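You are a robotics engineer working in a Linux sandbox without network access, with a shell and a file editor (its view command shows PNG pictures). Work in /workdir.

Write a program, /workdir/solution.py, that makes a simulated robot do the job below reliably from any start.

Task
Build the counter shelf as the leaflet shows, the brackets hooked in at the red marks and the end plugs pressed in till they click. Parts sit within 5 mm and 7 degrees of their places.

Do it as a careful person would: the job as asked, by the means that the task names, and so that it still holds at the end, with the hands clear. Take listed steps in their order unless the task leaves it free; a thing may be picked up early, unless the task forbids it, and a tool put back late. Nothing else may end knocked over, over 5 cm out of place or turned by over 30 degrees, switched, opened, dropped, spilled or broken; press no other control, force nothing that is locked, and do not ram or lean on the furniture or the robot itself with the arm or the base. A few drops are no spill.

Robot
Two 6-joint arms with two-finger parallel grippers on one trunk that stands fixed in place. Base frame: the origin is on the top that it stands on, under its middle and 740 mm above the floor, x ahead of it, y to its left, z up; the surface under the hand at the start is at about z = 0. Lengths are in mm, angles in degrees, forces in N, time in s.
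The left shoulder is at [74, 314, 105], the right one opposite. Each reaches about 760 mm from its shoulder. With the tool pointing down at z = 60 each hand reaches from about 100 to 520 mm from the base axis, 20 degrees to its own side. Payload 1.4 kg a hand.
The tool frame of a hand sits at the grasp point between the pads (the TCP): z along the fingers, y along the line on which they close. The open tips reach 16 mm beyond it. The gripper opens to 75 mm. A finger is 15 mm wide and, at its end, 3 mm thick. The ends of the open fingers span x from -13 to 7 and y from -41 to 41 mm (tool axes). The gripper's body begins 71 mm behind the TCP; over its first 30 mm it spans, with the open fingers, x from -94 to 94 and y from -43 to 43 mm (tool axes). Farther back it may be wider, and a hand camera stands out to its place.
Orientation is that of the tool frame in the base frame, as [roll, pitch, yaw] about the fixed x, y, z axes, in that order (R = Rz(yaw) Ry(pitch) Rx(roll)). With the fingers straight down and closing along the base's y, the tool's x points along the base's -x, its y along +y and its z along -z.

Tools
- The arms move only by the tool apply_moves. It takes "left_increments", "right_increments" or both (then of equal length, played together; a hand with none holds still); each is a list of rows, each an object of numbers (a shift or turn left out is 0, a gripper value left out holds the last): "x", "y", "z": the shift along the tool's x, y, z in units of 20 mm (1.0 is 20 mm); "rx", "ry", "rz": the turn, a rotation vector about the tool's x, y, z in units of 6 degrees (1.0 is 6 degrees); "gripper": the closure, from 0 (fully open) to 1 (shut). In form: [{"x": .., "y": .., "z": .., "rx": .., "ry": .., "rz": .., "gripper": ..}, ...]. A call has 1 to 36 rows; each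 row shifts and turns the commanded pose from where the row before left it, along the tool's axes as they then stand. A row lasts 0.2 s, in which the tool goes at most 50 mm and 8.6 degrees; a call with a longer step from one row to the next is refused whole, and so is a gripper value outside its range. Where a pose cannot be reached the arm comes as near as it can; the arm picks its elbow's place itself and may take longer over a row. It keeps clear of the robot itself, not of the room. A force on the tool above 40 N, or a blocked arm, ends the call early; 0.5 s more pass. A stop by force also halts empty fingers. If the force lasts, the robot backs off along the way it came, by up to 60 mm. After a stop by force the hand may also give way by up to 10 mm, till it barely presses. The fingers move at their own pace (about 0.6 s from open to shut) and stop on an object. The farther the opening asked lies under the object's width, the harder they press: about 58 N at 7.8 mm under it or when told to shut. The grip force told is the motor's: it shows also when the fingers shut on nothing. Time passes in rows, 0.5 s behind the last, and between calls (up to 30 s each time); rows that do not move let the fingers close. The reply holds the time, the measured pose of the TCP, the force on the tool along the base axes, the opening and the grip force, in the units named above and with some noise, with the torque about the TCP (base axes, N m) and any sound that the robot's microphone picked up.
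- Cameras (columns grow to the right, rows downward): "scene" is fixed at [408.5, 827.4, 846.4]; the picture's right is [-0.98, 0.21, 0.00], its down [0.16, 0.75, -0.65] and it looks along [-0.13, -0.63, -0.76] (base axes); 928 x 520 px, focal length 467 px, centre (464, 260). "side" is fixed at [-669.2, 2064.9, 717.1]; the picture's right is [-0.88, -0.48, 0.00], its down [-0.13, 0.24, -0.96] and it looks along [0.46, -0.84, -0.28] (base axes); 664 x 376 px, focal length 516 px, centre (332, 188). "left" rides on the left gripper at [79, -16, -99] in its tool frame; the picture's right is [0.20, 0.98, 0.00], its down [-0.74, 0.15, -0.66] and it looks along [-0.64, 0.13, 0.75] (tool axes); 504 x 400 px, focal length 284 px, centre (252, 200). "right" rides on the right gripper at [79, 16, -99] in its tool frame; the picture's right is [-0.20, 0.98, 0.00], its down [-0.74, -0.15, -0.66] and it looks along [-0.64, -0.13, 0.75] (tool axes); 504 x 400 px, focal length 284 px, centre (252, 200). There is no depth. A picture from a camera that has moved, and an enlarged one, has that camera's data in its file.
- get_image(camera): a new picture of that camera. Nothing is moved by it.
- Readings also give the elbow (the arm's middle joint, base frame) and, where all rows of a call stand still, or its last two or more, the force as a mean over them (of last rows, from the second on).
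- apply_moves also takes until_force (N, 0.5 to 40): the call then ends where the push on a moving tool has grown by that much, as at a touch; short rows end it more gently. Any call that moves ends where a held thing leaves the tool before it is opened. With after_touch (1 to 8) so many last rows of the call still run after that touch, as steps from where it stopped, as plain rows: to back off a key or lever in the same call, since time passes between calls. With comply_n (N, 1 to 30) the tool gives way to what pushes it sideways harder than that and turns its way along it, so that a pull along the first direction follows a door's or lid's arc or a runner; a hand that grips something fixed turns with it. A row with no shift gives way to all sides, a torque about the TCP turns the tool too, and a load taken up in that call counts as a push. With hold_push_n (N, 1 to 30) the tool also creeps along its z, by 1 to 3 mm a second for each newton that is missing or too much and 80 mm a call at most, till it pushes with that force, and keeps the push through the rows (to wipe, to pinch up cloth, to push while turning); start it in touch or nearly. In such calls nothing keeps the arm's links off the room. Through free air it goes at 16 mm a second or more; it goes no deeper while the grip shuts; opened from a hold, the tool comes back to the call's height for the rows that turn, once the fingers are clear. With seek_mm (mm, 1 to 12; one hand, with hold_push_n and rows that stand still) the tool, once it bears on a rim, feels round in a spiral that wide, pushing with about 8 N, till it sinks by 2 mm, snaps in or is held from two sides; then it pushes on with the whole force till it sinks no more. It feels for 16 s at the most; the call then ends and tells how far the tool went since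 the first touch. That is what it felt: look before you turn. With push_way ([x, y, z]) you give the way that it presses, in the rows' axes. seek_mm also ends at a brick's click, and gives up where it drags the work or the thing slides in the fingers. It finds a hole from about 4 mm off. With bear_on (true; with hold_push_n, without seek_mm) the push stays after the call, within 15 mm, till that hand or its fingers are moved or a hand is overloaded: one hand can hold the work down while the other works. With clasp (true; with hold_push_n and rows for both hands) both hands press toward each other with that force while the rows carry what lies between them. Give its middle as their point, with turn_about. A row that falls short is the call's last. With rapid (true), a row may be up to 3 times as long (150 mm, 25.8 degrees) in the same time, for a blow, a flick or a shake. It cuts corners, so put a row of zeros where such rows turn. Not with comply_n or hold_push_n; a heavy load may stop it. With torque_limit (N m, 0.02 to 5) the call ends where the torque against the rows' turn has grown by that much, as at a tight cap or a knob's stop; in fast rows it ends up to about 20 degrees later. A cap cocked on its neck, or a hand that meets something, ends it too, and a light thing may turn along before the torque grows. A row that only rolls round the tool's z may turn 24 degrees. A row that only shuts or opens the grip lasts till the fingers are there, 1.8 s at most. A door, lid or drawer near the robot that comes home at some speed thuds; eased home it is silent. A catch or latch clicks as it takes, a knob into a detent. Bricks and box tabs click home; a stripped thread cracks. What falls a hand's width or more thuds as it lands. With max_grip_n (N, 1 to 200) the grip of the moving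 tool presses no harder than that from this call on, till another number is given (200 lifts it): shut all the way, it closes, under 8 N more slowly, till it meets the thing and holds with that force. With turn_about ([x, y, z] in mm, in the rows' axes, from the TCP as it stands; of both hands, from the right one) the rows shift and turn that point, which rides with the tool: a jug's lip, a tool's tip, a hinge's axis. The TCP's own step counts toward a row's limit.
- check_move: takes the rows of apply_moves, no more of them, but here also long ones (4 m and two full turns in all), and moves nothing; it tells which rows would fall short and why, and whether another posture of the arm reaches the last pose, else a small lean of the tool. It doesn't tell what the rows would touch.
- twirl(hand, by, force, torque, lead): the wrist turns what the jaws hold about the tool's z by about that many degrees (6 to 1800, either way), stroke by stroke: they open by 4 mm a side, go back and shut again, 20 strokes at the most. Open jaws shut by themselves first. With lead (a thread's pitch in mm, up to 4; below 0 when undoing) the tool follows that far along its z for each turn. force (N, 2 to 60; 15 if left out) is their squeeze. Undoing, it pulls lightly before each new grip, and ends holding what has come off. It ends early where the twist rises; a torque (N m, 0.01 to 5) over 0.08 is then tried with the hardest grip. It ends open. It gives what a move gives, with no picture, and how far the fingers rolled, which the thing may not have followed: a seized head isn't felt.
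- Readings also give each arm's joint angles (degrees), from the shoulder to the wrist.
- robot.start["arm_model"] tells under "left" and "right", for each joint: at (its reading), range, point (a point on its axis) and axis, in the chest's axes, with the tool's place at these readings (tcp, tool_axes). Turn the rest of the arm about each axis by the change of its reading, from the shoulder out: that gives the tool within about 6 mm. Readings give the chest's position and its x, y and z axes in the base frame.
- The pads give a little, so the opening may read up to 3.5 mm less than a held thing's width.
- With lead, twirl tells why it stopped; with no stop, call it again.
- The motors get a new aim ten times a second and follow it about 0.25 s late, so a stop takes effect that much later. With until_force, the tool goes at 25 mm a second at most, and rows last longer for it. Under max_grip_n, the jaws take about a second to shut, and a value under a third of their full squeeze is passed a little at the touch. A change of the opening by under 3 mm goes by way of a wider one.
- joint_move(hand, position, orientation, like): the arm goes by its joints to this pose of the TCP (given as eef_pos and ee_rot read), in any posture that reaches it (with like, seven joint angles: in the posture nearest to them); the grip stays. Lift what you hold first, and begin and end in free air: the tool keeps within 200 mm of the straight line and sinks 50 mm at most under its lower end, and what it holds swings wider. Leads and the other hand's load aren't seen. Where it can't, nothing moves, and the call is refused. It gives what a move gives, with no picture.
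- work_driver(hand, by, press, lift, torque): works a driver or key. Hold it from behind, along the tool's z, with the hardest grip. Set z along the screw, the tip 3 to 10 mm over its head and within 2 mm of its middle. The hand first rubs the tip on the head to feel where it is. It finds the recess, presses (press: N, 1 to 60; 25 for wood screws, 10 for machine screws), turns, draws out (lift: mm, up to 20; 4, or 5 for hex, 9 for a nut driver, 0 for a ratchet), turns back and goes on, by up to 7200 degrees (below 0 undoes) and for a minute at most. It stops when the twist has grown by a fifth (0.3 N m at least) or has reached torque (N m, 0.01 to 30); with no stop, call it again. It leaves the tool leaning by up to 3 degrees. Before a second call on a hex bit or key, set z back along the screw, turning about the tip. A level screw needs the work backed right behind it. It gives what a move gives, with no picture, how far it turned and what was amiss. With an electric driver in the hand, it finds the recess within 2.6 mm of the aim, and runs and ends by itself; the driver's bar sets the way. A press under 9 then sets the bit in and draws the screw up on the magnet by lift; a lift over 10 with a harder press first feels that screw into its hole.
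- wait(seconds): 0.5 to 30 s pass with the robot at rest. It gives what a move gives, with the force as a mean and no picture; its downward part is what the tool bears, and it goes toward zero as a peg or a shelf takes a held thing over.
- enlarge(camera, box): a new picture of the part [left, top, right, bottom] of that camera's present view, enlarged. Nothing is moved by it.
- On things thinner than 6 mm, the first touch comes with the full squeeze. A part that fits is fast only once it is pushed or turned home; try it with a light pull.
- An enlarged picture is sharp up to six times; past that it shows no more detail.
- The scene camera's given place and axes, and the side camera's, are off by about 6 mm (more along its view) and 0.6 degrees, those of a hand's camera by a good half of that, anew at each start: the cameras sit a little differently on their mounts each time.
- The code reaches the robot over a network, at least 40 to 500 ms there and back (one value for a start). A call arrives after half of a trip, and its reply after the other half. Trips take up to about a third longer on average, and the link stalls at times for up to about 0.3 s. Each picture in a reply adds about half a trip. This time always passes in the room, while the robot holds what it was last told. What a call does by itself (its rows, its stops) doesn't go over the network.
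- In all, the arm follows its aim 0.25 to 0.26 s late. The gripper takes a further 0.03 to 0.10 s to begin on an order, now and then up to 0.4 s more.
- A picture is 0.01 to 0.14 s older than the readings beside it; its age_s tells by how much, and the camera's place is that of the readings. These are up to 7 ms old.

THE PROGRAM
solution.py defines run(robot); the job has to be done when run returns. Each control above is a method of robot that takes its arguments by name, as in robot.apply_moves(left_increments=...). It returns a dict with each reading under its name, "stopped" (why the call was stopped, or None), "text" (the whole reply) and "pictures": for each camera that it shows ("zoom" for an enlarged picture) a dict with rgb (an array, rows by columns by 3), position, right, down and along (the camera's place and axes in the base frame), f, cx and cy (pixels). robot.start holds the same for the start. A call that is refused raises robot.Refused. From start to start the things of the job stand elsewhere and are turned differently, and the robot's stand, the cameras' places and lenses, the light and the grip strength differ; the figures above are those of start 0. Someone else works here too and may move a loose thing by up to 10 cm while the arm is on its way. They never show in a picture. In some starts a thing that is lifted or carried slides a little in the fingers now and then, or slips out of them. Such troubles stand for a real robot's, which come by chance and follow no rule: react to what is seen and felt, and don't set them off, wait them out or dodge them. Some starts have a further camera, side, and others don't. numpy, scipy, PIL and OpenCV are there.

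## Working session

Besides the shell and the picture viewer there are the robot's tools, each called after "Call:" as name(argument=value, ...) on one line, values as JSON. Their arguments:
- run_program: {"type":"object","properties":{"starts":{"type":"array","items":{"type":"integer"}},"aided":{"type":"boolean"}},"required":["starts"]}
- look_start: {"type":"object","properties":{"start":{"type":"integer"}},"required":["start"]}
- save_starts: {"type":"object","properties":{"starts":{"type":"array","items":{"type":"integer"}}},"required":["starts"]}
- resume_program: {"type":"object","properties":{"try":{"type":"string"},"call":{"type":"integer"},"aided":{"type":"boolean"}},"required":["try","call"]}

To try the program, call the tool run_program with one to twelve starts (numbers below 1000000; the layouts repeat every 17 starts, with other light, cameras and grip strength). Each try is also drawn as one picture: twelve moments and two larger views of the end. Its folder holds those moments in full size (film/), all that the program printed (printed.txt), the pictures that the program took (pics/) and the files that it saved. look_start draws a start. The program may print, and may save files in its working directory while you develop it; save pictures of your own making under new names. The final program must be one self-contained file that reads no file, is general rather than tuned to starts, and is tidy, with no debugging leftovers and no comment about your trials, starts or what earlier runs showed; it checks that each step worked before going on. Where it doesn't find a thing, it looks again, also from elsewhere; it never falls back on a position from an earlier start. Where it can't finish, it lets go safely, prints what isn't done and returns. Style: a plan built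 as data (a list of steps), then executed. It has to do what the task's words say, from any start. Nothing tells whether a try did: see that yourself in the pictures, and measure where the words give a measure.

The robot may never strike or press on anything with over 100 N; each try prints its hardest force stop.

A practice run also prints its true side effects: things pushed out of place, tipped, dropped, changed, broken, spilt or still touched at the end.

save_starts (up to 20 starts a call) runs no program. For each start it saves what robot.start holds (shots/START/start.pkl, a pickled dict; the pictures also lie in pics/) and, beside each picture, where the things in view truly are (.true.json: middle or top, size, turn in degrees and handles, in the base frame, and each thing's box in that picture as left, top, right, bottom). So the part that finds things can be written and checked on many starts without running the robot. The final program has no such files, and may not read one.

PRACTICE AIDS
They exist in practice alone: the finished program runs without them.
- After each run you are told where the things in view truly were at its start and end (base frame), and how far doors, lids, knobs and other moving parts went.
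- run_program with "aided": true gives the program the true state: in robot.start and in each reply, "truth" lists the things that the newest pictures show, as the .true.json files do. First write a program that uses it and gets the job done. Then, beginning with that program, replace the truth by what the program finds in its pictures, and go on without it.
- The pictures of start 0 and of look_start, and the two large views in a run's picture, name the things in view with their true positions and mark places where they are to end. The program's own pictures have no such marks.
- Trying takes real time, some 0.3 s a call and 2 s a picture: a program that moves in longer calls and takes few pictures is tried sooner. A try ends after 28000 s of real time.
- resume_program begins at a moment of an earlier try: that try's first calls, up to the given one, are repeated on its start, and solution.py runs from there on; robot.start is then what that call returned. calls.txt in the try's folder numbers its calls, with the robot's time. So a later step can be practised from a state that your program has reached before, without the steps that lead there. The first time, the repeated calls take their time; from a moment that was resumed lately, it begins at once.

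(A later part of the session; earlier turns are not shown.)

```bash
cd /workdir && cat src/d_vision.py
```

```text
# ---------------------------------------------------------------------------
# Seeing: the edges of the shapes are fitted to the edges in the pictures
# ---------------------------------------------------------------------------

BINS = 12
RANDOM = np.random.default_rng(1)


class Body:
    """A frame, with or without a shape, placed in its parent's frame."""

    def __init__(self, name, shape=None, local=None, parent=None):
        self.name, self.shape, self.parent = name, shape, parent
        self.local = np.eye(4) if local is None else local.copy()
        self.centre = shape.centre if shape else np.zeros(3)

    @property
    def pose(self):
        return self.local if self.parent is None else self.parent.pose @ self.local

    @pose.setter
    def pose(self, T):
        self.local = T.copy() if self.parent is None else inv(self.parent.pose) @ T

    @property
    def middle(self):
        return apply(self.pose, self.centre)

    @property
    def setting(self):
        return self.local

    def displace(self, setting, twist):
        self.local = setting @ nudged(np.eye(4), twist, self.centre)

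    def screws(self):
        return screws(self.pose @ shift(*self.centre))

    def chain(self):
        return [self] + (self.parent.chain() if self.parent else [])


def camera_pose(picture):
    return frame(picture["position"], picture["along"], picture["down"])


def solids(bodies):
    """The planes and bounding balls of all pieces of these bodies, in the base frame."""
    planes, balls = [np.zeros((0, PLANES, 4))], [np.zeros((0, 4))]
    for body in bodies:
        T = body.pose
        planes.append(body.shape.planes @ inv(T))
        balls.append(np.column_stack([apply(T, body.shape.balls[:, :3]), body.shape.balls[:, 3]]))
    return np.vstack(planes), np.vstack(balls)


def hidden(eye, points, blockers, slack=0.6):
    """Which of the points some solid hides from the eye."""
    planes, balls = blockers
    rays = points - eye
    length = norm(rays)
    along = (balls[:, :3] - eye) @ unit(rays).T
    near = (norm(balls[:, :3] - eye)[:, None] ** 2 - along ** 2 < balls[:, 3:] ** 2) & (along - balls[:, 3:] < length)
    piece, ray = np.nonzero(near)
    start = (planes[:, :, :3] @ eye + planes[:, :, 3] + 0.05)[piece]
    slope = np.einsum("ijk,ik->ij", planes[piece, :, :3], rays[ray]) + 1e-9
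    enters = np.where(slope < 0, -start / slope, -np.inf).max(1, initial=-np.inf)
    leaves = np.where(slope > 0, -start / slope, np.inf).min(1, initial=np.inf)
    result = np.zeros(len(points), bool)
    result[ray[(enters < leaves) & (enters > 0) & (enters < 1 - slack / length[ray])]] = True
    return result


class Lens:
    """How a camera, which is a body, maps the room to a picture."""

    def __init__(self, picture, camera):
        self.camera, self.f = camera, float(picture["f"])
        self.centre = np.array([picture["cx"], picture["cy"]], float) - 0.5
        self.size = np.array(np.shape(picture["rgb"])[1::-1])

    def project(self, points):
        """The pixels and depths of points of the base frame."""
        p = apply(inv(self.camera.pose), points)
        depth = np.maximum(p[..., 2], 1.0)
        return self.centre + self.f * p[..., :2] / depth[..., None], depth

    def shows(self, pixels, border=3):
        return ((pixels > border) & (pixels < self.size - 1 - border)).all(-1)

    def flow(self, points):
        """How the pixels of points move with a screw (points x 2 x 6)."""
        C = self.camera.pose
        p = apply(inv(C), points)
        depth = np.maximum(p[:, 2], 1)[:, None, None]
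        J = C[:3, :3].T @ sway(points)
        return self.f / depth * (J[:, :2] - p[:, :2, None] / depth * J[:, 2:])


class View(Lens):
    """One picture with its edges and colours."""

    def __init__(self, picture, camera, white=(1, 1, 1)):
        super().__init__(picture, camera)
        self.rgb = np.asarray(picture["rgb"], np.float32)
        mix = np.array([[0.33, 0.34, 0.33], [0.5, -0.5, 0], [0.25, 0.25, -0.5]], np.float32)
        smooth = cv2.GaussianBlur(self.rgb @ mix.T, (0, 0), 0.9)
        self.gx = cv2.Sobel(smooth, cv2.CV_32F, 1, 0, scale=0.125)
        self.gy = cv2.Sobel(smooth, cv2.CV_32F, 0, 1, scale=0.125)
        self.noise = max(0.25, float(np.percentile(np.sqrt((self.gx ** 2 + self.gy ** 2).sum(2))[::3, ::3], 40)))
        self.colour = self._colours(cv2.GaussianBlur(self.rgb, (0, 0), 1.2) / np.float32(white))

    @staticmethod
    def _colours(rgb):
        """For each of the four colours, how well each pixel agrees with it (0 to 1)."""
        r, g, b = np.log(rgb + 8).transpose(2, 0, 1)
        red = np.clip((r - g - 0.4) / 0.2, 0, 1) * np.clip((0.45 - (g - b)) / 0.2, 0, 1)
        green = np.clip((g - r - 0.06) / 0.15, 0, 1) * np.clip((g - b - 0.15) / 0.2, 0, 1)
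        rest = (1 - red) * (1 - green)
        wood = rest * np.clip((r - b - 0.15) / 0.2, 0, 1)
        grey = rest * np.clip((0.55 - abs(r - b)) / 0.2, 0, 1)
        return np.array([grey, wood, red, green], np.float32)

    def distance(self):
        """For each edge direction, each pixel's distance from an edge of that direction."""
        gx, gy = (cv2.GaussianBlur(g, (0, 0), 0.8) for g in (self.gx, self.gy))
        xx, yy, xy = (gx * gx).sum(2), (gy * gy).sum(2), (gx * gy).sum(2)
        angle = 0.5 * np.arctan2(2 * xy, xx - yy)
        size = np.minimum(np.sqrt(xx + yy) * (100 / self.noise), 30000)
        edges = cv2.Canny((size * np.cos(angle)).astype(np.int16), (size * np.sin(angle)).astype(np.int16),
                          220, 400, L2gradient=True) > 0
        _, labels, stats, _ = cv2.connectedComponentsWithStats(edges.astype(np.uint8))
        edges &= stats[labels, cv2.CC_STAT_AREA] > 6
        rows, columns = np.nonzero(edges)
        turned = angle[rows, columns] * BINS / np.pi
        maps = np.empty((BINS, *edges.shape), np.float32)
        for k in range(BINS):
            blank = np.ones(edges.shape, np.uint8)
            own = abs((turned - k + BINS / 2) % BINS - BINS / 2) < 1
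            blank[rows[own], columns[own]] = 0
            maps[k] = cv2.distanceTransform(blank, cv2.DIST_L2, 3)
        return np.minimum(maps, 1000)

    def lookup(self, maps, layer, pixels):
        """The maps' values at the pixels, and which of these lie in the picture."""
        width, height = self.size
        u, v = (pixels[..., 0] + 0.5).astype(np.int32), (pixels[..., 1] + 0.5).astype(np.int32)
        within = (u >= 0) & (u < width) & (v >= 0) & (v < height)
        return maps.ravel().take((layer * height + v) * width + u, mode="clip"), within

    def agreement(self, edges, layer, weight, faces, colour, tint, reach):
        """For many placings: how near edge points lie to edges of their direction, and face points to their colour."""
        distance, within = self.lookup(self.distance, layer, edges)
        score = np.where(within, 1 / (1 + (distance / np.float32(0.6 * reach + 1)) ** 2), np.float32(0.4)) @ weight
        if len(colour):
            value, within = self.lookup(self.colour, colour, faces)
            score += 0.5 * np.where(within, value, np.float32(0.6)) @ tint / tint.sum()
        return score

    def edges_across(self, pixels, normals, reach):
        """The offsets and strengths of the edges that cross short lines along the normals."""
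        steps = np.arange(-reach, reach + 1, dtype=np.float32)
        along = normals[:, ::-1] * (1, -1)
        gx = gy = 0
        for side in (-1.5, 0, 1.5):
            at = ((pixels + side * along)[:, None] + steps[:, None] * normals[:, None]).astype(np.float32)
            gx = gx + cv2.remap(self.gx, at, None, cv2.INTER_LINEAR) / 3
            gy = gy + cv2.remap(self.gy, at, None, cv2.INTER_LINEAR) / 3
        across = norm(gx * normals[:, None, :1] + gy * normals[:, None, 1:]) / self.noise
        askew = norm(gx * along[:, None, :1] + gy * along[:, None, 1:]) / self.noise
        before, at, after = across[:, :-2], across[:, 1:-1], across[:, 2:]
        peak = (at > before) & (at >= after) & (at > 2) & (askew[:, 1:-1] < 0.8 + 0.35 * at)
        halo = cv2.dilate(across.astype(np.float32), np.ones((1, 9), np.uint8))[:, 1:-1]
        strength = np.where(peak, np.clip((at - 1.5) / 4, 0, 1) * (at / (halo + 1e-6)) ** 1.5, 0)
        offset = steps[1:-1] + 0.5 * (before - after) / np.minimum(before - 2 * at + after, -1e-6)
        best = np.argsort(-strength, 1)[:, :4]
        return np.take_along_axis(offset, best, 1).clip(-reach, reach), np.take_along_axis(strength, best, 1)


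class Outline:
    """The edge points and face points of a body that a view should show."""

    def __init__(self, view, body, blockers, most=260, border=3):
        self.view, self.body = view, body
        shape, T, eye = body.shape, body.pose, view.camera.pose[:3, 3]
        own_eye = apply(inv(T), eye)
        sight = unit(own_eye - shape.point)
        front1, front2 = (sight * shape.n1).sum(1), (sight * shape.n2).sum(1)
        middle = unit(shape.n1 + shape.n2)
        rim = unit(np.cross(shape.way, sight))
        rim *= np.sign((rim * middle).sum(1))[:, None]
        crease = (front1 > 0) & (front2 > 0)
        point = shape.point + shape.bevel[:, None] * (np.where(crease[:, None], middle, rim) - shape.n1 - shape.n2)
        pixels, depth = view.project(apply(T, point))
        seen = view.shows(pixels, border) & (depth > 15) & (np.maximum(front1, front2) > 0.05)
        seen &= (abs((sight * shape.way).sum(1)) < 0.97) & (shape.length * view.f / depth > 5)
        seen &= ~crease | (np.minimum(front1, front2) > 0.05)
        index = np.nonzero(seen & (~crease | shape.creased))[0]
        index = index[~hidden(eye, apply(T, shape.point[index]), blockers)]
        stride = max(1.0, len(index) / most)
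        index = index[np.arange(0, len(index) - 0.5, stride).astype(int)]
        self.index, self.point, self.way, self.crease = index, point[index], shape.way[index], crease[index]
        self.blur = np.hypot(0.15, shape.bevel[index] * np.where(self.crease, 0.5, 0.1))
        scale = view.f / depth[index]
        self.weight = np.minimum(1, SPACING * stride / np.maximum(np.clip(shape.length[index], 6, 25), 8 / scale))
        self.weight *= np.where(self.crease & (shape.bevel[index] > 0), 0.5, 1)
        skin = apply(T, shape.skin)
        index = np.nonzero(((unit(own_eye - shape.skin) * shape.skin_normal).sum(1) > 0.25)
                           & view.shows(view.project(skin)[0], border))[0][:400]
        index = index[~hidden(eye, skin[index], blockers)][:most // 3]
        self.skin, self.colour = shape.skin[index], shape.skin_colour[index]
        self.found = self.strength = None
        self.near = float(np.clip(np.median(scale) / 2.5, 1, 2.5)) if len(scale) else 1.0

    def lines(self):
        """The edge points in the base frame, their pixels, normals there, and spreads in pixels."""
        T = self.body.pose
        points = apply(T, self.point)
        pixels, depth = self.view.project(points)
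        along = unit(self.view.project(apply(T, self.point + 0.1 * self.way))[0] - pixels)
        return points, pixels, along[:, ::-1] * (1, -1), np.hypot(0.45, self.blur * self.view.f / depth)

    def collect(self, reach):
        _, pixels, normals, _ = self.lines()
        offset, self.strength = self.view.edges_across(pixels, normals, int(reach * self.near))
        self.found = pixels[:, None] + offset[..., None] * normals[:, None]

    def match(self, slack):
        """Each point's offset to its likeliest edges, and how sure that is."""
        points, pixels, normals, spread = self.lines()
        offsets = ((self.found - pixels[:, None]) * normals[:, None]).sum(2)
        spread = np.hypot(spread, slack * self.near)
        odds = self.strength * np.exp(-0.5 * (offsets / (1.5 * spread[:, None])) ** 2)
        total = odds.sum(1)
        return points, normals, (odds * offsets).sum(1) / (total + 1e-9), total / (total + 0.12), spread

    def evidence(self, slack=None):
        """The information on the body's screw against the camera, and the pull of the edges (None: as expected)."""
        if slack is None:
            (points, _, normals, spread), offset, sure = self.lines(), 0 * self.weight, np.where(self.crease, 0.4, 0.8)
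        else:
            points, normals, offset, sure, spread = self.match(slack)
        A = np.einsum("ij,ijk->ik", normals, self.view.flow(points))
        weighted = A.T * (sure * self.weight / spread ** 2)
        return weighted @ A, weighted @ offset

    def colour_share(self):
        if not len(self.skin):
            return 1.0
        pixels = self.view.project(apply(self.body.pose, self.skin))[0]
        value, within = self.view.lookup(self.view.colour, self.colour, pixels)
        return float(value[within].mean()) if within.any() else 1.0


def support(outlines):
    """The share of the outlines that lies on edges, lessened where the colours are wrong."""
    outlines = [o for o in outlines if len(o.point)]
    if not outlines:
        return 0.0
    weights = [o.weight * np.where(o.crease, 0.6, 1) for o in outlines]
    return float(sum((w @ o.match(0)[3]) / 0.89 * min(1, 0.3 + o.colour_share()) for w, o in zip(weights, outlines))
                 / sum(w.sum() for w in weights))


class Belief:
    """The joint uncertainty of all bodies. Each has six freedoms, in mm and degrees."""

    def __init__(self):
        self.bodies, self.cov = [], np.zeros((0, 0))

    def own(self, body):
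        k = 6 * self.bodies.index(body)
        return slice(k, k + 6)

    def loosen(self, body, spread, axes=None, keep=1.0):
        """Adds doubt along a frame's axes (else the body's), after keeping a share of the old doubt."""
        if body not in self.bodies:
            self.bodies.append(body)
            self.cov = np.pad(self.cov, (0, 6))
        own = self.own(body)
        root = np.eye(6) if axes is None else np.linalg.solve(body.screws(), screws(axes))
        root = root * np.repeat(spread, 6 // len(spread))
        self.cov[own] *= keep
        self.cov[:, own] *= keep
        self.cov[own, own] += root @ root.T

    def screws(self, body, base):
        """How a body moves against a base body, or the room, with all the freedoms."""
        S = np.zeros((6, len(self.cov)))
        own, other = set(body.chain()), set(base.chain() if base else [])
        for link in (own ^ other).intersection(self.bodies):
            S[:, self.own(link)] = link.screws() * (1 if link in own else -1)
        return S

    def attach(self, body, parent):
        A = np.eye(len(self.cov))
        A[self.own(body)] = np.linalg.solve(body.screws(), self.screws(body, parent))
        self.cov = A @ self.cov @ A.T
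        T, body.parent = body.pose, parent
        body.pose = T

    def doubt(self, body, base=None, points=None):
        """The largest spread (mm) of a body's corners, or of some points, against a base body."""
        J = sway(apply(body.pose, body.shape.corners[::3] if points is None else points)) @ self.screws(body, base)
        return float(np.sqrt(((J @ self.cov) * J).sum((1, 2)).max()))

    def spreads(self, body, base, points):
        """The largest spread of a body's points against a base body, along each of the body's axes."""
        J = body.pose[:3, :3].T @ sway(apply(body.pose, points)) @ self.screws(body, base)
        return np.sqrt(((J @ self.cov) * J).sum(2).max(0))

    def snapshot(self):
        return [b.setting for b in self.bodies], self.cov.copy()

    def restore(self, snapshot, state=None):
        settings, self.cov = snapshot[0], snapshot[1].copy()
        state = np.zeros(len(self.cov)) if state is None else state
        for body, setting, twist in zip(self.bodies, settings, state.reshape(-1, 6)):
            body.displace(setting, twist)

    def solve(self, start, state, outlines, slacks):
        """Moves the bodies till the outlines lie on their edges. Gives the state and how unlikely it was."""
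        prior = start[1]
        for slack in slacks:
            info, pull = np.zeros_like(prior), np.zeros(len(prior))
            for outline in outlines:
                S = self.screws(outline.body, outline.view.camera)
                H, g = outline.evidence(slack)
                info, pull = info + S.T @ H @ S, pull + S.T @ g
            gain = np.linalg.inv(np.eye(len(prior)) + info @ prior)
            stress = gain @ (pull + info @ state)
            state, cov = prior @ stress, prior @ gain
            self.restore((start[0], (cov + cov.T) / 2), state)
        return state, float(stress @ state)

    def guesses(self, outlines, count, tries):
        """The best few distinct states from a search, coarse to fine, through what is still in doubt."""
        view = outlines[0].view
        root = np.linalg.cholesky(self.cov + 1e-6 * np.eye(len(self.cov)))
        lines = [o.lines() for o in outlines]
        skins = [apply(o.body.pose, o.skin) for o in outlines]
        pixels = np.vstack([line[1] for line in lines] + [view.project(s)[0] for s in skins])
        S = [self.screws(o.body, view.camera) @ root for o in outlines]
        J = np.vstack([view.flow(p) @ s for p, s in zip([line[0] for line in lines] + skins, S * 2)])
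        normals = np.vstack([line[2] for line in lines])
        layer = np.round(np.arctan2(normals[:, 1], normals[:, 0]) * BINS / np.pi).astype(int) % BINS
        weight = np.concatenate([o.weight * np.where(o.crease, 0.6, 1) for o in outlines])
        colour = np.concatenate([o.colour for o in outlines])
        n = len(layer)
        _, size, axes = np.linalg.svd(J.reshape(-1, len(root)) / np.sqrt(len(J)), full_matrices=False)
        size, axes = size[:7][size[:7] > 0.7], axes[:7][size[:7] > 0.7]
        if not len(size) or size[0] < 1.5:
            return [np.zeros(len(root))]
        moves = (J @ axes.T).reshape(-1, len(size)).T.astype(np.float32)
        weight = (weight / weight.sum()).astype(np.float32)
        tint = np.where(colour >= RED, 3, 1).astype(np.float32)
        reach = 2.0
        while np.prod(np.maximum(1, 3.5 * size / reach)) > tries:
            reach *= 1.15
        tries = int(min(tries, 300 + 30 * np.prod(np.maximum(1, size))))
        trial = np.vstack([np.zeros(len(size)), 1.25 * RANDOM.standard_normal((tries, len(size)))])
        while True:
            score = -0.004 * (trial ** 2).sum(1)
            for k in range(0, len(trial), 1000):
                at = (trial[k:k + 1000].astype(np.float32) @ moves).reshape(-1, len(pixels), 2) + pixels.astype(np.float32)
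                score[k:k + 1000] += view.agreement(at[:, :n], layer, weight, at[:, n:], colour, tint, reach)
            order = np.argsort(-score)[:600]
            last = reach <= 2
            kept = trial[order[:1]]
            for candidate in trial[order]:
                if len(kept) < (count if last else 24) and norm((kept - candidate) * size).min() > (6 if last else 0.8 * reach):
                    kept = np.vstack([kept, candidate])
            if last:
                return [root @ axes.T @ k for k in kept]
            noise = RANDOM.standard_normal((len(kept), tries // 64, len(size))) * np.minimum(0.5 * reach / size, 0.6)
            trial = np.vstack([kept, (kept[:, None] + noise).reshape(-1, len(size))])
            reach *= 0.68

    def fit(self, view, bodies, scene, least=0.4, tries=4000, count=3):
        """Fits the bodies to a view. Gives the outlines of those that it bears out; the others play no part."""
        def outlines(some, most, border=3):
            blockers = solids(scene)
            return [o for o in (Outline(view, b, blockers, most, border) for b in some) if len(o.point) > 3]

        start, best = self.snapshot(), (-np.inf,)
        rough = outlines(bodies, max(40, 180 // max(1, len(bodies))), -25)
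        for state in self.guesses(rough, count, tries) if rough else []:
            self.restore(start, state)
            for reach, slacks in ((9, (3, 3, 2)), (5, (1.5, 1, 0.5, 0))):
                fine = outlines([o.body for o in rough], 260)
                for outline in fine:
                    outline.collect(reach)
                state, strain = self.solve(start, state, fine, slacks)
            if sum(o.weight.sum() for o in fine) > 1.5:
                best = max(best, (support(fine) - 0.003 * strain, state, fine), key=lambda b: b[0])
        if best[0] < 0.6 * least:
            self.restore(start)
            return []
        self.restore(start, best[1])
        good = [o for o in best[2] if support([o]) > least]
        self.solve(start, best[1], good, (0,))
        return good
```

```bash
cd /workdir && cat src/e_arm.py src/f_motion.py
```

```text
# ---------------------------------------------------------------------------
# The arms: kinematics and bulk
# ---------------------------------------------------------------------------

LOW = np.array([-145, -80, 24, -87, -87, -117.0])
HIGH = np.array([145, 110, 168, 87, 87, 117.0])
JOINT_AXES = (2, 1, 1, 1, 2, 0)
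LINKS = [np.eye(4), shift(20), shift(z=264) @ turn(y=-90), shift(245, 0, 60), shift(74), np.eye(4)]
TOOL = turn(y=90) @ shift(44, 0, 166.3)
WEIGHTS = [(1, (0, 0, 132), 13.7), (2, (120, 0, 55), 9.8), (3, (45, 0, 20), 4.4), (4, (10, 0, 0), 3.9), (6, (-35, 0, -110), 7.4)]
FLEX = np.array([0, 0.05, 0.06, 0.44, 0.66, 0])                 # degrees per N m, not read by the motors
BACKLASH = np.array([0.2, 0.08, 0.02, 0.07, 0.11, 0.08])        # degrees
FRICTION = np.array([0.45, 0.6, 0.4, 1.2, 1.2, 1.1])            # degrees by which a joint trails its aim
DRAG = np.array([0, 0.11, 0.13, 0, 0, 0])                       # more of it, per N m that the joint bears
DROOP = np.array([0, 0.05, 0.02, 0.2, 0, 0])                    # degrees per N m by which a motor rests below its aim
GIVE = np.degrees(1 / np.array([80, 80, 80, 10, 10, 10.0]))     # degrees per N m by which a motor yields
GROUP = 10


def link_frames(q):
    """The frames of the six links and of the tool, from the shoulder (postures x 7 x 4 x 4)."""
    q = np.radians(np.reshape(q, (-1, 6)))
    frames, T = np.empty((len(q), 7, 4, 4)), np.eye(4)
    for k, axis in enumerate(JOINT_AXES):
        R, i, j = np.tile(np.eye(4), (len(q), 1, 1)), (axis + 1) % 3, (axis + 2) % 3
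        R[:, i, i] = R[:, j, j] = np.cos(q[:, k])
        R[:, j, i], R[:, i, j] = np.sin(q[:, k]), -np.sin(q[:, k])
        frames[:, k] = T = T @ LINKS[k] @ R
    frames[:, 6] = T @ TOOL
    return frames


def tool_pose(q):
    return link_frames(q)[:, 6].reshape(*np.shape(q)[:-1], 4, 4)


def joints(T):
    """The joint angles for tool poses; NaN where a pose is out of reach."""
    x, y, z = (T[..., :3, k] for k in range(3))
    wrist = T[..., :3, 3] - 166.3 * z - 44 * x
    base = np.arctan2(wrist[..., 1], wrist[..., 0])
    out = np.stack([np.cos(base), np.sin(base), 0 * base], -1)
    left = np.cross((0, 0, 1), out)
    yaw = np.arcsin(np.clip((z * left).sum(-1), -1, 1))
    pitch = np.arctan2(-z[..., 2], (z * out).sum(-1))
    roll = np.arctan2((x * left).sum(-1), (y * left).sum(-1))
    radius = np.hypot(wrist[..., 0], wrist[..., 1])
    u, w = radius - 20 - 74 * np.cos(pitch), wrist[..., 2] + 74 * np.sin(pitch)
    forearm = np.hypot(245, 60)
    cosine = (u * u + w * w - 264 ** 2 - forearm ** 2) / (2 * 264 * forearm)
    bend = np.arccos(np.where((abs(cosine) < 1) & (radius > 90), cosine, np.nan))
    shoulder = np.arctan2(u, w) - np.arctan2(forearm * np.sin(bend), 264 + forearm * np.cos(bend))
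    elbow = bend + np.arctan2(60, 245)
    return wrap(np.degrees(np.stack([base, shoulder, elbow, pitch + np.pi / 2 - shoulder - elbow, yaw, roll], -1)))


def leeway(q):
    """How far the joints are from their nearest limit."""
    return np.nan_to_num(np.minimum(q - LOW, HIGH - q).min(-1), nan=-99)


def joint_screws(frames):
    """The screw of a degree of each joint (6 x 6)."""
    axes = frames[range(6), :3, JOINT_AXES]
    return np.vstack([np.radians(np.cross(frames[:6, :3, 3], axes)).T, axes.T])


def torques(frames, point, force):
    """The joint torques (N m) of a force (N) at a point."""
    return np.asarray(force) @ sway(np.array([point]))[0] @ joint_screws(frames) * (0.18 / np.pi)


def gravity(frames):
    """The joint torques of the arm's own weight."""
    return sum(torques(frames, apply(frames[link], point), (0, 0, -weight)) * (np.arange(6) <= link)
               for link, point, weight in WEIGHTS)


def friction(q):
    """By how much each joint trails its aim in a posture."""
    return FRICTION + DRAG * abs(gravity(link_frames(q)[0]))


class Linkage(Body):
    """The joints of an arm. Its six freedoms are the errors of their angles."""

    def __init__(self, base, links):
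        super().__init__("joints", parent=base)
        self.links, self.angles, self.errors = links, np.zeros(6), np.array([-0.1, 0.2, 0, 0, 1.0, 0.1])

    @property
    def setting(self):
        return self.errors

    def displace(self, setting, twist):
        self.errors = setting + twist
        self.frames = link_frames(self.angles + self.errors)[0]
        self.local = self.frames[6]
        for link, T in zip(self.links, self.frames):
            link.local = T

    def screws(self):
        return joint_screws(self.parent.pose @ self.frames)


def rods(side):
    """The arm's bulk: (link, one end, other end, radius); link 6 is the tool."""
    return [(0, (0, 0, -70), (10, 0, 0), 46), (1, (0, 0, 0), (0, 0, 264), 44), (2, (0, 0, 0), (55, 0, 55), 50),
            (2, (45, 0, 58), (245, 0, 60), 38), (3, (0, 0, 0), (70, 0, 35), 38), (4, (0, 0, 0), (30, 0, 0), 33),
            (6, (-44, 0, -115), (-44, 0, -165), 31), (6, (-82, 0, -90), (-82, 0, -100), 15),
            (6, (-5, -8 * side, -121), (70, -18 * side, -121), 11), (6, (85, -18 * side, -107), (89, -18 * side, -111), 18)]


def rod_piece(a, b, radius):
    a, b = np.array(a, float), np.array(b, float)
    T = frame(a, b - a, (0.01, 1, 0.02))
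    ends = (-0.8 * radius, norm(b - a) + 0.8 * radius)
    return apply(T, np.vstack([ring(0, 0, z, 1.04 * radius) for z in ends])), GREY, 0


def finger_shape(s, levels, creased=True):
    """The finger on the side s of the tool's y, from (range of x, thickness, z); its pad lies at y = 0."""
    levels = [(x, (0, thickness * s), z) for x, thickness, z in levels]
    return Shape([(layers(a, b), GREY, 0) for a, b in zip(levels, levels[1:])], creased=creased)


FINGERS = {s: finger_shape(s, [((-7, 7), 3.2, 16), ((-29, 8), 7, -13), ((-45, 8), 15, -32), ((-66, 8), 20, -43),
                               ((-94, 8), 23, -49), ((-94, 8), 26, -68)]) for s in (-1, 1)}
TIPS = {s: finger_shape(s, [((-6.2, 5.7), 2.5, 14.3), ((-28, 7.5), 6.3, -14.3), ((-39.1, 7.1), 14, -32)], False)
        for s in (-1, 1)}
PALM = Shape([(box((-95, 10), 43, (-90, -63)), GREY, 0)])


def thinned(points, spacing):
    """Some of the points, about this far apart; the first ones are preferred."""
    kept, distance = [], np.full(len(points), np.inf)
    while distance.max() > 0.7 * spacing:
        kept.append(points[distance.argmax()])
        distance = np.minimum(distance, norm(points - kept[-1]))
    return np.array(kept)


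def grouped(balls):
    """Balls (x, y, z, radius) in groups of near neighbours (groups x GROUP x 4)."""
    if len(balls) <= GROUP:
        return balls[None, np.arange(GROUP) % len(balls)]
    balls = balls[np.argsort(balls[:, np.ptp(balls[:, :3], axis=0).argmax()])]
    half = GROUP * int(np.ceil(len(balls) / GROUP / 2))
    return np.vstack([grouped(balls[:half]), grouped(balls[half:])])


@functools.cache
def shell(shape):
    """Groups of points all over a shape."""
    points = thinned(np.vstack([shape.corners, shape.point, shape.skin]), np.clip(shape.radius / 6, 6, 18))
    return grouped(np.column_stack([points, np.zeros(len(points))]))


def moved(T, balls):
    """Balls under poses (poses x ... x 4)."""
    T = np.reshape(T, (-1, 4, 4))
    centres = (balls[..., :3].reshape(-1, 3) @ T[:, :3, :3].transpose(0, 2, 1) + T[:, None, :3, 3])
    centres = centres.reshape(len(T), *balls.shape[:-1], 3)
    return np.concatenate([centres, np.broadcast_to(balls[..., 3:], (*centres.shape[:-1], 1))], -1)


def clearance(groups, frames, blockers, enough=25.0):
    """For each pose, how far groups of balls that ride on it stay from the solids, up to enough."""
    planes, bounds = blockers
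    frames = np.reshape(frames, (-1, 4, 4))
    result = np.full(len(frames), enough)
    centres = (groups[..., :3].min(1) + groups[..., :3].max(1)) / 2
    radii = (norm(groups[..., :3] - centres[:, None]) + groups[..., 3]).max(1)
    middle = centres.mean(0)
    reach = (norm(centres - middle) + radii).max() + enough
    places = frames[:, :3, :3] @ middle + frames[:, :3, 3]
    which, piece = np.nonzero((places @ planes[:, :, :3].transpose(1, 2, 0) + planes[:, :, 3].T[:, None]).max(0) < reach)
    local = (planes[piece] @ frames[which]).transpose(1, 0, 2).astype(np.float32)
    pair, group = np.nonzero((local[..., :3] @ centres.T.astype(np.float32) + local[..., 3:]).max(0) < radii + enough)
    near, balls = local.transpose(1, 0, 2)[pair], groups[group].astype(np.float32)
    distance = (near[..., :3] @ balls[..., :3].transpose(0, 2, 1) + near[..., 3:]).max(1) - balls[..., 3]
    np.minimum.at(result, which[pair], distance.min(1, initial=enough))
    return result


class Failed(Exception):
    """A step didn't work."""


class Lost(Failed):
    """A thing isn't where it was."""


class Arm:
    """One arm: where it is, where it may go, and the calls that move it."""

    def __init__(self, world, name, side):
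        self.world, self.name, self.side = world, name, side
        self.shoulder = shift(60, 300 * side, 105.1)
        self.base = Body("base", None, self.shoulder @ shift(1.3, -1.3, -1.2) @ turn(y=-0.96))
        self.links = [Body("link", Shape([rod_piece(*r[1:]) for r in rods(side) if r[0] == k]), parent=self.base) for k in range(5)]
        self.linkage = Linkage(self.base, self.links)
        self.hand = Body(name + " hand", PALM, parent=self.linkage)
        self.fingers = [Body("finger", FINGERS[s], parent=self.hand) for s in (-1, 1)]
        self.wrist = Body("link", Shape([rod_piece(*r[1:]) for r in rods(side) if r[0] == 6]), parent=self.hand)
        self.balls = {}
        for link, a, b, radius in rods(side)[1:]:
            centres = np.linspace(a, b, 2 + int(norm(np.subtract(a, b)) / (0.8 * radius)))
            self.balls.setdefault(link, []).extend([*c, radius] for c in centres)
        self.balls = {link: grouped(np.array(balls, float)) for link, balls in self.balls.items()}
        self.held, self.motors, self.command, self.bias = None, None, None, np.zeros(6)
        self.rest = np.array([30 * side, -35, 90, 60, 0, 0.0])
        self.tremor = np.array([side, 1, -1, 1, side, side])
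        start, belief = world.robot.start, world.belief
        self.read(start)
        picture = start["pictures"][name]
        self.camera = Body(name, None, inv(self.shoulder @ self.reading) @ camera_pose(picture), self.hand)
        self.lens = Lens(picture, self.camera)
        belief.loosen(self.base, (3.5, 2, 2, 0.25, 0.3, 0.25))
        belief.loosen(self.linkage, (0.3, 0.3, 0.3, 0.5, 1.3, 1.6))
        belief.loosen(self.hand, (0.7, 0.25))
        belief.loosen(self.camera, (3.8, 0.35))
        shared = np.zeros(len(belief.cov))
        shared[belief.own(self.base)][[0, 2]], shared[belief.own(self.linkage)][3] = (13, -2.5), 3.5
        belief.cov += np.outer(shared, shared)

    def read(self, reply):
        self.reading = inv(self.shoulder) @ shift(*reply[self.name + "_eef_pos"]) @ turn(*reply[self.name + "_ee_rot"])
        told, exact = reply[self.name + "_joint angles"], joints(self.reading)
        told = np.array([-self.side * told[0], told[1], told[3], told[4], self.side * (told[5] - 90), -self.side * told[6]])
        self.motors = exact if abs(exact - told).max() < 0.3 else told
        self.gap, self.force = reply[self.name + "_finger_gap"], np.array(reply[self.name + "_ft_force"])
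        if self.command is None:
            self.command = self.reading
        lag = np.nan_to_num((self.motors - joints(self.command)) / friction(self.motors)).clip(-1, 1)
        self.linkage.angles = self.motors + FLEX * gravity(link_frames(self.motors)[0]) + BACKLASH * lag
        self.linkage.displace(self.linkage.errors, 0)
        for finger, s in zip(self.fingers, (-1, 1)):
            finger.local = shift(y=s * self.gap / 2)

    def stirred(self, before):
        """After a move from a posture: what was known of the hand's own small error fades."""
        keep = np.exp(-self.sweep(self.motors, before) / 250) * 0.93
        self.hand.local = blend(np.eye(4), self.hand.local, keep)
        self.world.belief.loosen(self.hand, np.sqrt(1 - keep ** 2) * np.array([0.7, 0.25]), keep=keep)
        if self.held:
            self.world.belief.loosen(self.held, (0.4, 0.05, 0.4, 0.1, 0.5, 0.1), self.hand.pose)

    @property
    def q(self):
        return self.linkage.angles + self.linkage.errors

    @property
    def bodies(self):
        return [self.hand, self.wrist, *self.fingers, *self.links]

    @property
    def other(self):
        return self.world.arms[self.world.arms[0] is self]

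    def hand_at(self, T, gap):
        """The hand's bodies as they would stand at a pose."""
        places = [T, T] + [T @ shift(y=s * min(gap, 75) / 2) for s in (-1, 1)]
        return [Body(b.name, b.shape, place) for b, place in zip(self.bodies, places)]

    def ghost(self, q, gap=None):
        """The arm's bodies as they would stand in a posture."""
        frames = self.base.pose @ link_frames(q)[0]
        return self.hand_at(frames[6], self.gap if gap is None else gap) + [Body(b.name, b.shape, T) for b, T in zip(self.links, frames)]

    def posture(self, T):
        return joints(inv(self.base.pose) @ T)

    def leeway(self, q):
        return leeway(q - self.linkage.errors)

    def hand_balls(self, gap):
        fingers = [moved(shift(y=s * min(gap, 75) / 2), shell(FINGERS[s]))[0] for s in (-1, 1)]
        return np.vstack([self.balls[6], shell(PALM), *fingers])

    def room(self, q, blockers, gap=None, load=None, enough=25.0, hand=True):
        """How far the arm, with a load (groups of balls in the tool frame), stays from the solids and from itself."""
        frames = self.base.pose @ link_frames(q)
        hand = self.hand_balls(self.gap if gap is None else gap) if hand else self.balls[6]
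        hand = hand if load is None else np.vstack([hand, load])
        rooms = [clearance(hand, frames[:, 6], blockers, enough)]
        rooms += [clearance(self.balls[k], frames[:, k], blockers, enough) for k in range(1, 5)]
        rooms += [clearance(balls, np.linalg.solve(frames[:, k], frames[:, 6]), (self.links[k].shape.planes, None)) + enough - 17
                  for k, balls in enumerate((hand, hand, load)) if balls is not None]
        return np.min(rooms, 0)

    def empty(self):
        """Whether the fingers have shut on nothing."""
        return self.gap < 5

    def load(self):
        return moved(self.held.local, shell(self.held.shape))[0] if self.held else None

    def sweep(self, a, b):
        """About how far (mm) the fastest point of the arm goes between postures."""
        return norm((b - a) * (8, 8, 6, 4.5, 3.5, 3.5 if self.held else 2))

    def height(self, q, load):
        """The lowest point of the hand and its load."""
        balls = np.vstack([self.hand_balls(self.gap)] + ([] if load is None else [load])).reshape(-1, 4)
        T = self.base.pose @ tool_pose(q)
        return (T[:, 2, :3] @ balls[:, :3].T - balls[:, 3]).min(1) + T[:, 2, 3]

    def route(self, goal, margin=22, high=100):
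        """Postures from the present one to the goal, joined by free straight stretches that keep high."""
        blockers, load, start = self.world.blockers(self), self.load(), self.q
        ends, lows = self.room([start, goal], blockers, load=load), self.height([start, goal], load)

        def free(a, b):
            q = np.linspace(a, b, 2 + int(self.sweep(a, b) / 12))[1:]
            gone = np.column_stack([self.sweep(q, start), self.sweep(q, goal)])
            bad = self.room(q, blockers, load=load) < np.minimum(margin, (ends + 0.1 * gone).min(1) - 1.5)
            bad |= self.height(q, load) < np.minimum(high, (lows + 0.15 * gone).min(1) - 12)
            bad |= np.isnan(joints(tool_pose(q - self.linkage.errors))[:, 1])
            return q[:np.append(bad, True).argmax()], len(q)

        def joined(a, b):
            q, count = free(a, b)
            return len(q) == count

        if joined(start, goal):
            return [start, goal]
        trees = [[[start]], [[goal]]]
        for attempt in range(700):
            target = start + RANDOM.random() * (goal - start) + (0, -15, -10, 0, 0, 0)
            target = target + RANDOM.standard_normal(6) * (15 + attempt / 14)
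            target = np.clip(target, LOW + 4 + self.linkage.errors, HIGH - 4 + self.linkage.errors)
            found = []
            for tree in (trees if attempt % 2 else trees[::-1]):
                branch = tree[self.sweep(np.array([b[-1] for b in tree]), target).argmin()]
                q, count = free(branch[-1], target)
                if not len(q):
                    break
                tree += [branch + [p] for p in q[::-1][::10]][::-1]
                found.append(len(q) == count)
                target = q[-1]
            if found[1:] == [True]:
                break
        else:
            raise Failed(f"no free way for the {self.name} arm")
        path = trees[0][-1] + trees[1][-1][-2::-1]
        for _ in range(14):
            i, j = sorted(RANDOM.integers(len(path) - 1, size=2))
            a, b = (path[k] + RANDOM.random() * (path[k + 1] - path[k]) for k in (i, j))
            if i < j and joined(a, b):
                path = path[:i + 1] + [a, b] + path[j + 1:]
        return path

    def led(self, aims):
        """The aims, with each joint led by as much as it will trail."""
        lead, result = np.nan_to_num(joints(self.command) - self.motors), []
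        limits = np.linspace(friction(aims[0]), friction(aims[-1]), len(aims))
        for q, step, limit in zip(aims, np.diff(aims, axis=0, prepend=aims[:1]), limits):
            lead = (lead + 2 * step).clip(-limit, limit)
            result.append(q + lead)
        return np.array(result)

    def paced(self, path, mm=35.0, degrees=7.0):
        """The aims for a path, easing in and out."""
        path = [self.aim(q) for q in path]
        q = self.led(np.vstack([np.linspace(a, b, 2 + int(self.sweep(a, b) / 6)) for a, b in zip(path, path[1:])]))
        T = tool_pose(q)
        turned = norm(rotvec(T[1:, :3, :3] @ T[:-1, :3, :3].transpose(0, 2, 1)))
        steps = np.max([norm(np.diff(T[:, :3, 3], axis=0)) / mm, turned / degrees, abs(np.diff(q, axis=0)).max(1) / 11], 0)
        done = np.r_[0, np.cumsum(steps + 1e-9)]
        pace = np.ones(int(np.ceil(done[-1] + 2.2)))
        pace[[1, -2]], pace[[0, -1]] = 0.65, 0.25
        return np.column_stack([np.interp(np.cumsum(pace) / pace.sum() * done[-1], done, column) for column in q.T])

    def aim(self, q, push=0):
        """The motor angles to command for a posture, bearing the load and pushing at its middle, else at the TCP."""
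        frames = link_frames(q)[0]
        point = apply(frames[6] @ self.held.local, self.held.centre) if self.held else frames[6, :3, 3]
        force = np.add(push, (0, 0, PARTS[self.held.name].weight if self.held else 0))
        return q - self.linkage.errors - (FLEX + DROOP) * gravity(frames) + GIVE * torques(frames, point, force)

    def rows(self, aims):
        """The rows that command these motor angles, one after the other."""
        rows = []
        for T in tool_pose(np.clip(aims, LOW - 0.8, HIGH + 0.8)):
            step, self.command = inv(self.command) @ T, T
            rows.append(dict(zip(("x", "y", "z", "rx", "ry", "rz"), np.r_[step[:3, 3] / 20, rotvec(step) / 6].tolist())))
        return rows

    def stand_off(self, T):
        """A pose near T, and in a straight line from it, that leaves room for a coarse move."""
        offsets = 32 * unit(grid(*[(0, -1, 1)] * 3))
        q = self.posture(np.array([[shift(*offset * share) @ T for offset in offsets] for share in (0.15, 0.3, 0.5, 0.75, 1)]))
        within = self.leeway(q) > 1.5
        room = np.full(within.shape, -99.0)
        room[within] = self.room(q[within], self.world.blockers(self), load=self.load())
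        score = np.where(np.minimum.accumulate(room) > room[0, 0] - 0.5, np.minimum(room, 21), -99) - 0.3 * np.arange(5)[:, None]
        share, k = np.unravel_index(score.argmax(), score.shape)
        return self.base.pose @ tool_pose(q[share, k]) if score.max() > -50 else T

    def go(self, goal):
        """Moves to a posture by a free way. It may end some millimetres off."""
        if self.room(self.q, self.world.blockers(self), load=self.load())[0] < 14:
            self.glide(self.stand_off(self.hand.pose), pace=4, strength=1.6)
        self.world.play({self: self.paced(self.route(goal))})
        self.bias *= 0.4

    def line(self, T, push=0, pace=3.0, strength=2.6, fade=10):
        """The aims for a straight move that ends with a push. A fading tremor keeps the joints from sticking."""
        start = self.hand.pose
        way = difference(start, T)
        count = int(max(norm(way[:3]), 3 * norm(way[3:])) / pace) + 1
        q = self.posture(np.array([blend(start, T, (k + 1) / count) for k in range(count)]) @ inv(self.hand.local))
        if self.leeway(q).min() < -1:
            raise Failed(f"out of the {self.name} arm's reach")
        aims, limit = np.array([self.aim(p) for p in q]), friction(q[-1])
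        lead = 0.6 * np.clip(q - self.q, -limit, limit)
        pushing = np.linspace(aims[-1], self.aim(q[-1], push), 5 if np.any(push) else 1)
        aims = np.vstack([aims + lead, pushing[1:], pushing[[-1] * (fade + 1)]])
        size = np.r_[np.full(len(aims) - fade - 1, min(2.0, strength)), np.linspace(strength, 0.9, fade), 0]
        return aims + self.bias + (size * (-1) ** np.arange(len(aims))[::-1])[:, None] * self.tremor * limit

    def glide(self, T, **options):
        self.world.play({self: self.line(T, **options)}, rapid=True)
        return difference(self.hand.pose, T)

    def hover(self, T, **options):
        """Glides to a pose in free air, and learns from how far off it ends."""
        miss = self.glide(T, **options)
        self.bias = np.clip(0.9 * self.bias + 0.45 * (self.posture(T @ inv(self.hand.local)) - self.q), -2, 2)
        return miss

    def set_gap(self, gap):
        if gap == 0 or abs(self.gap - gap) > 2:
            if self.sweep(joints(self.command), self.motors) > 12:
                self.world.play({self: self.motors[None]}, rapid=True)
            self.world.call("apply_moves", **{self.name + "_increments": [{"gripper": 1 - min(gap, 75) / 75}]})
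            self.realign_if_short()

    def realign_if_short(self):
        if self.name + " hand out of reach" in self.world.text:
            self.realign()

    def realign(self):
        """Makes the robot's commanded pose and the one kept here the same again."""
        self.command = tool_pose(self.aim(self.q))
        T = self.shoulder @ self.command
        angles = Rotation.from_matrix(T[:3, :3]).as_euler("xyz", degrees=True)
        self.world.call("joint_move", hand=self.name, position=T[:3, 3].tolist(), orientation=angles.tolist())
```

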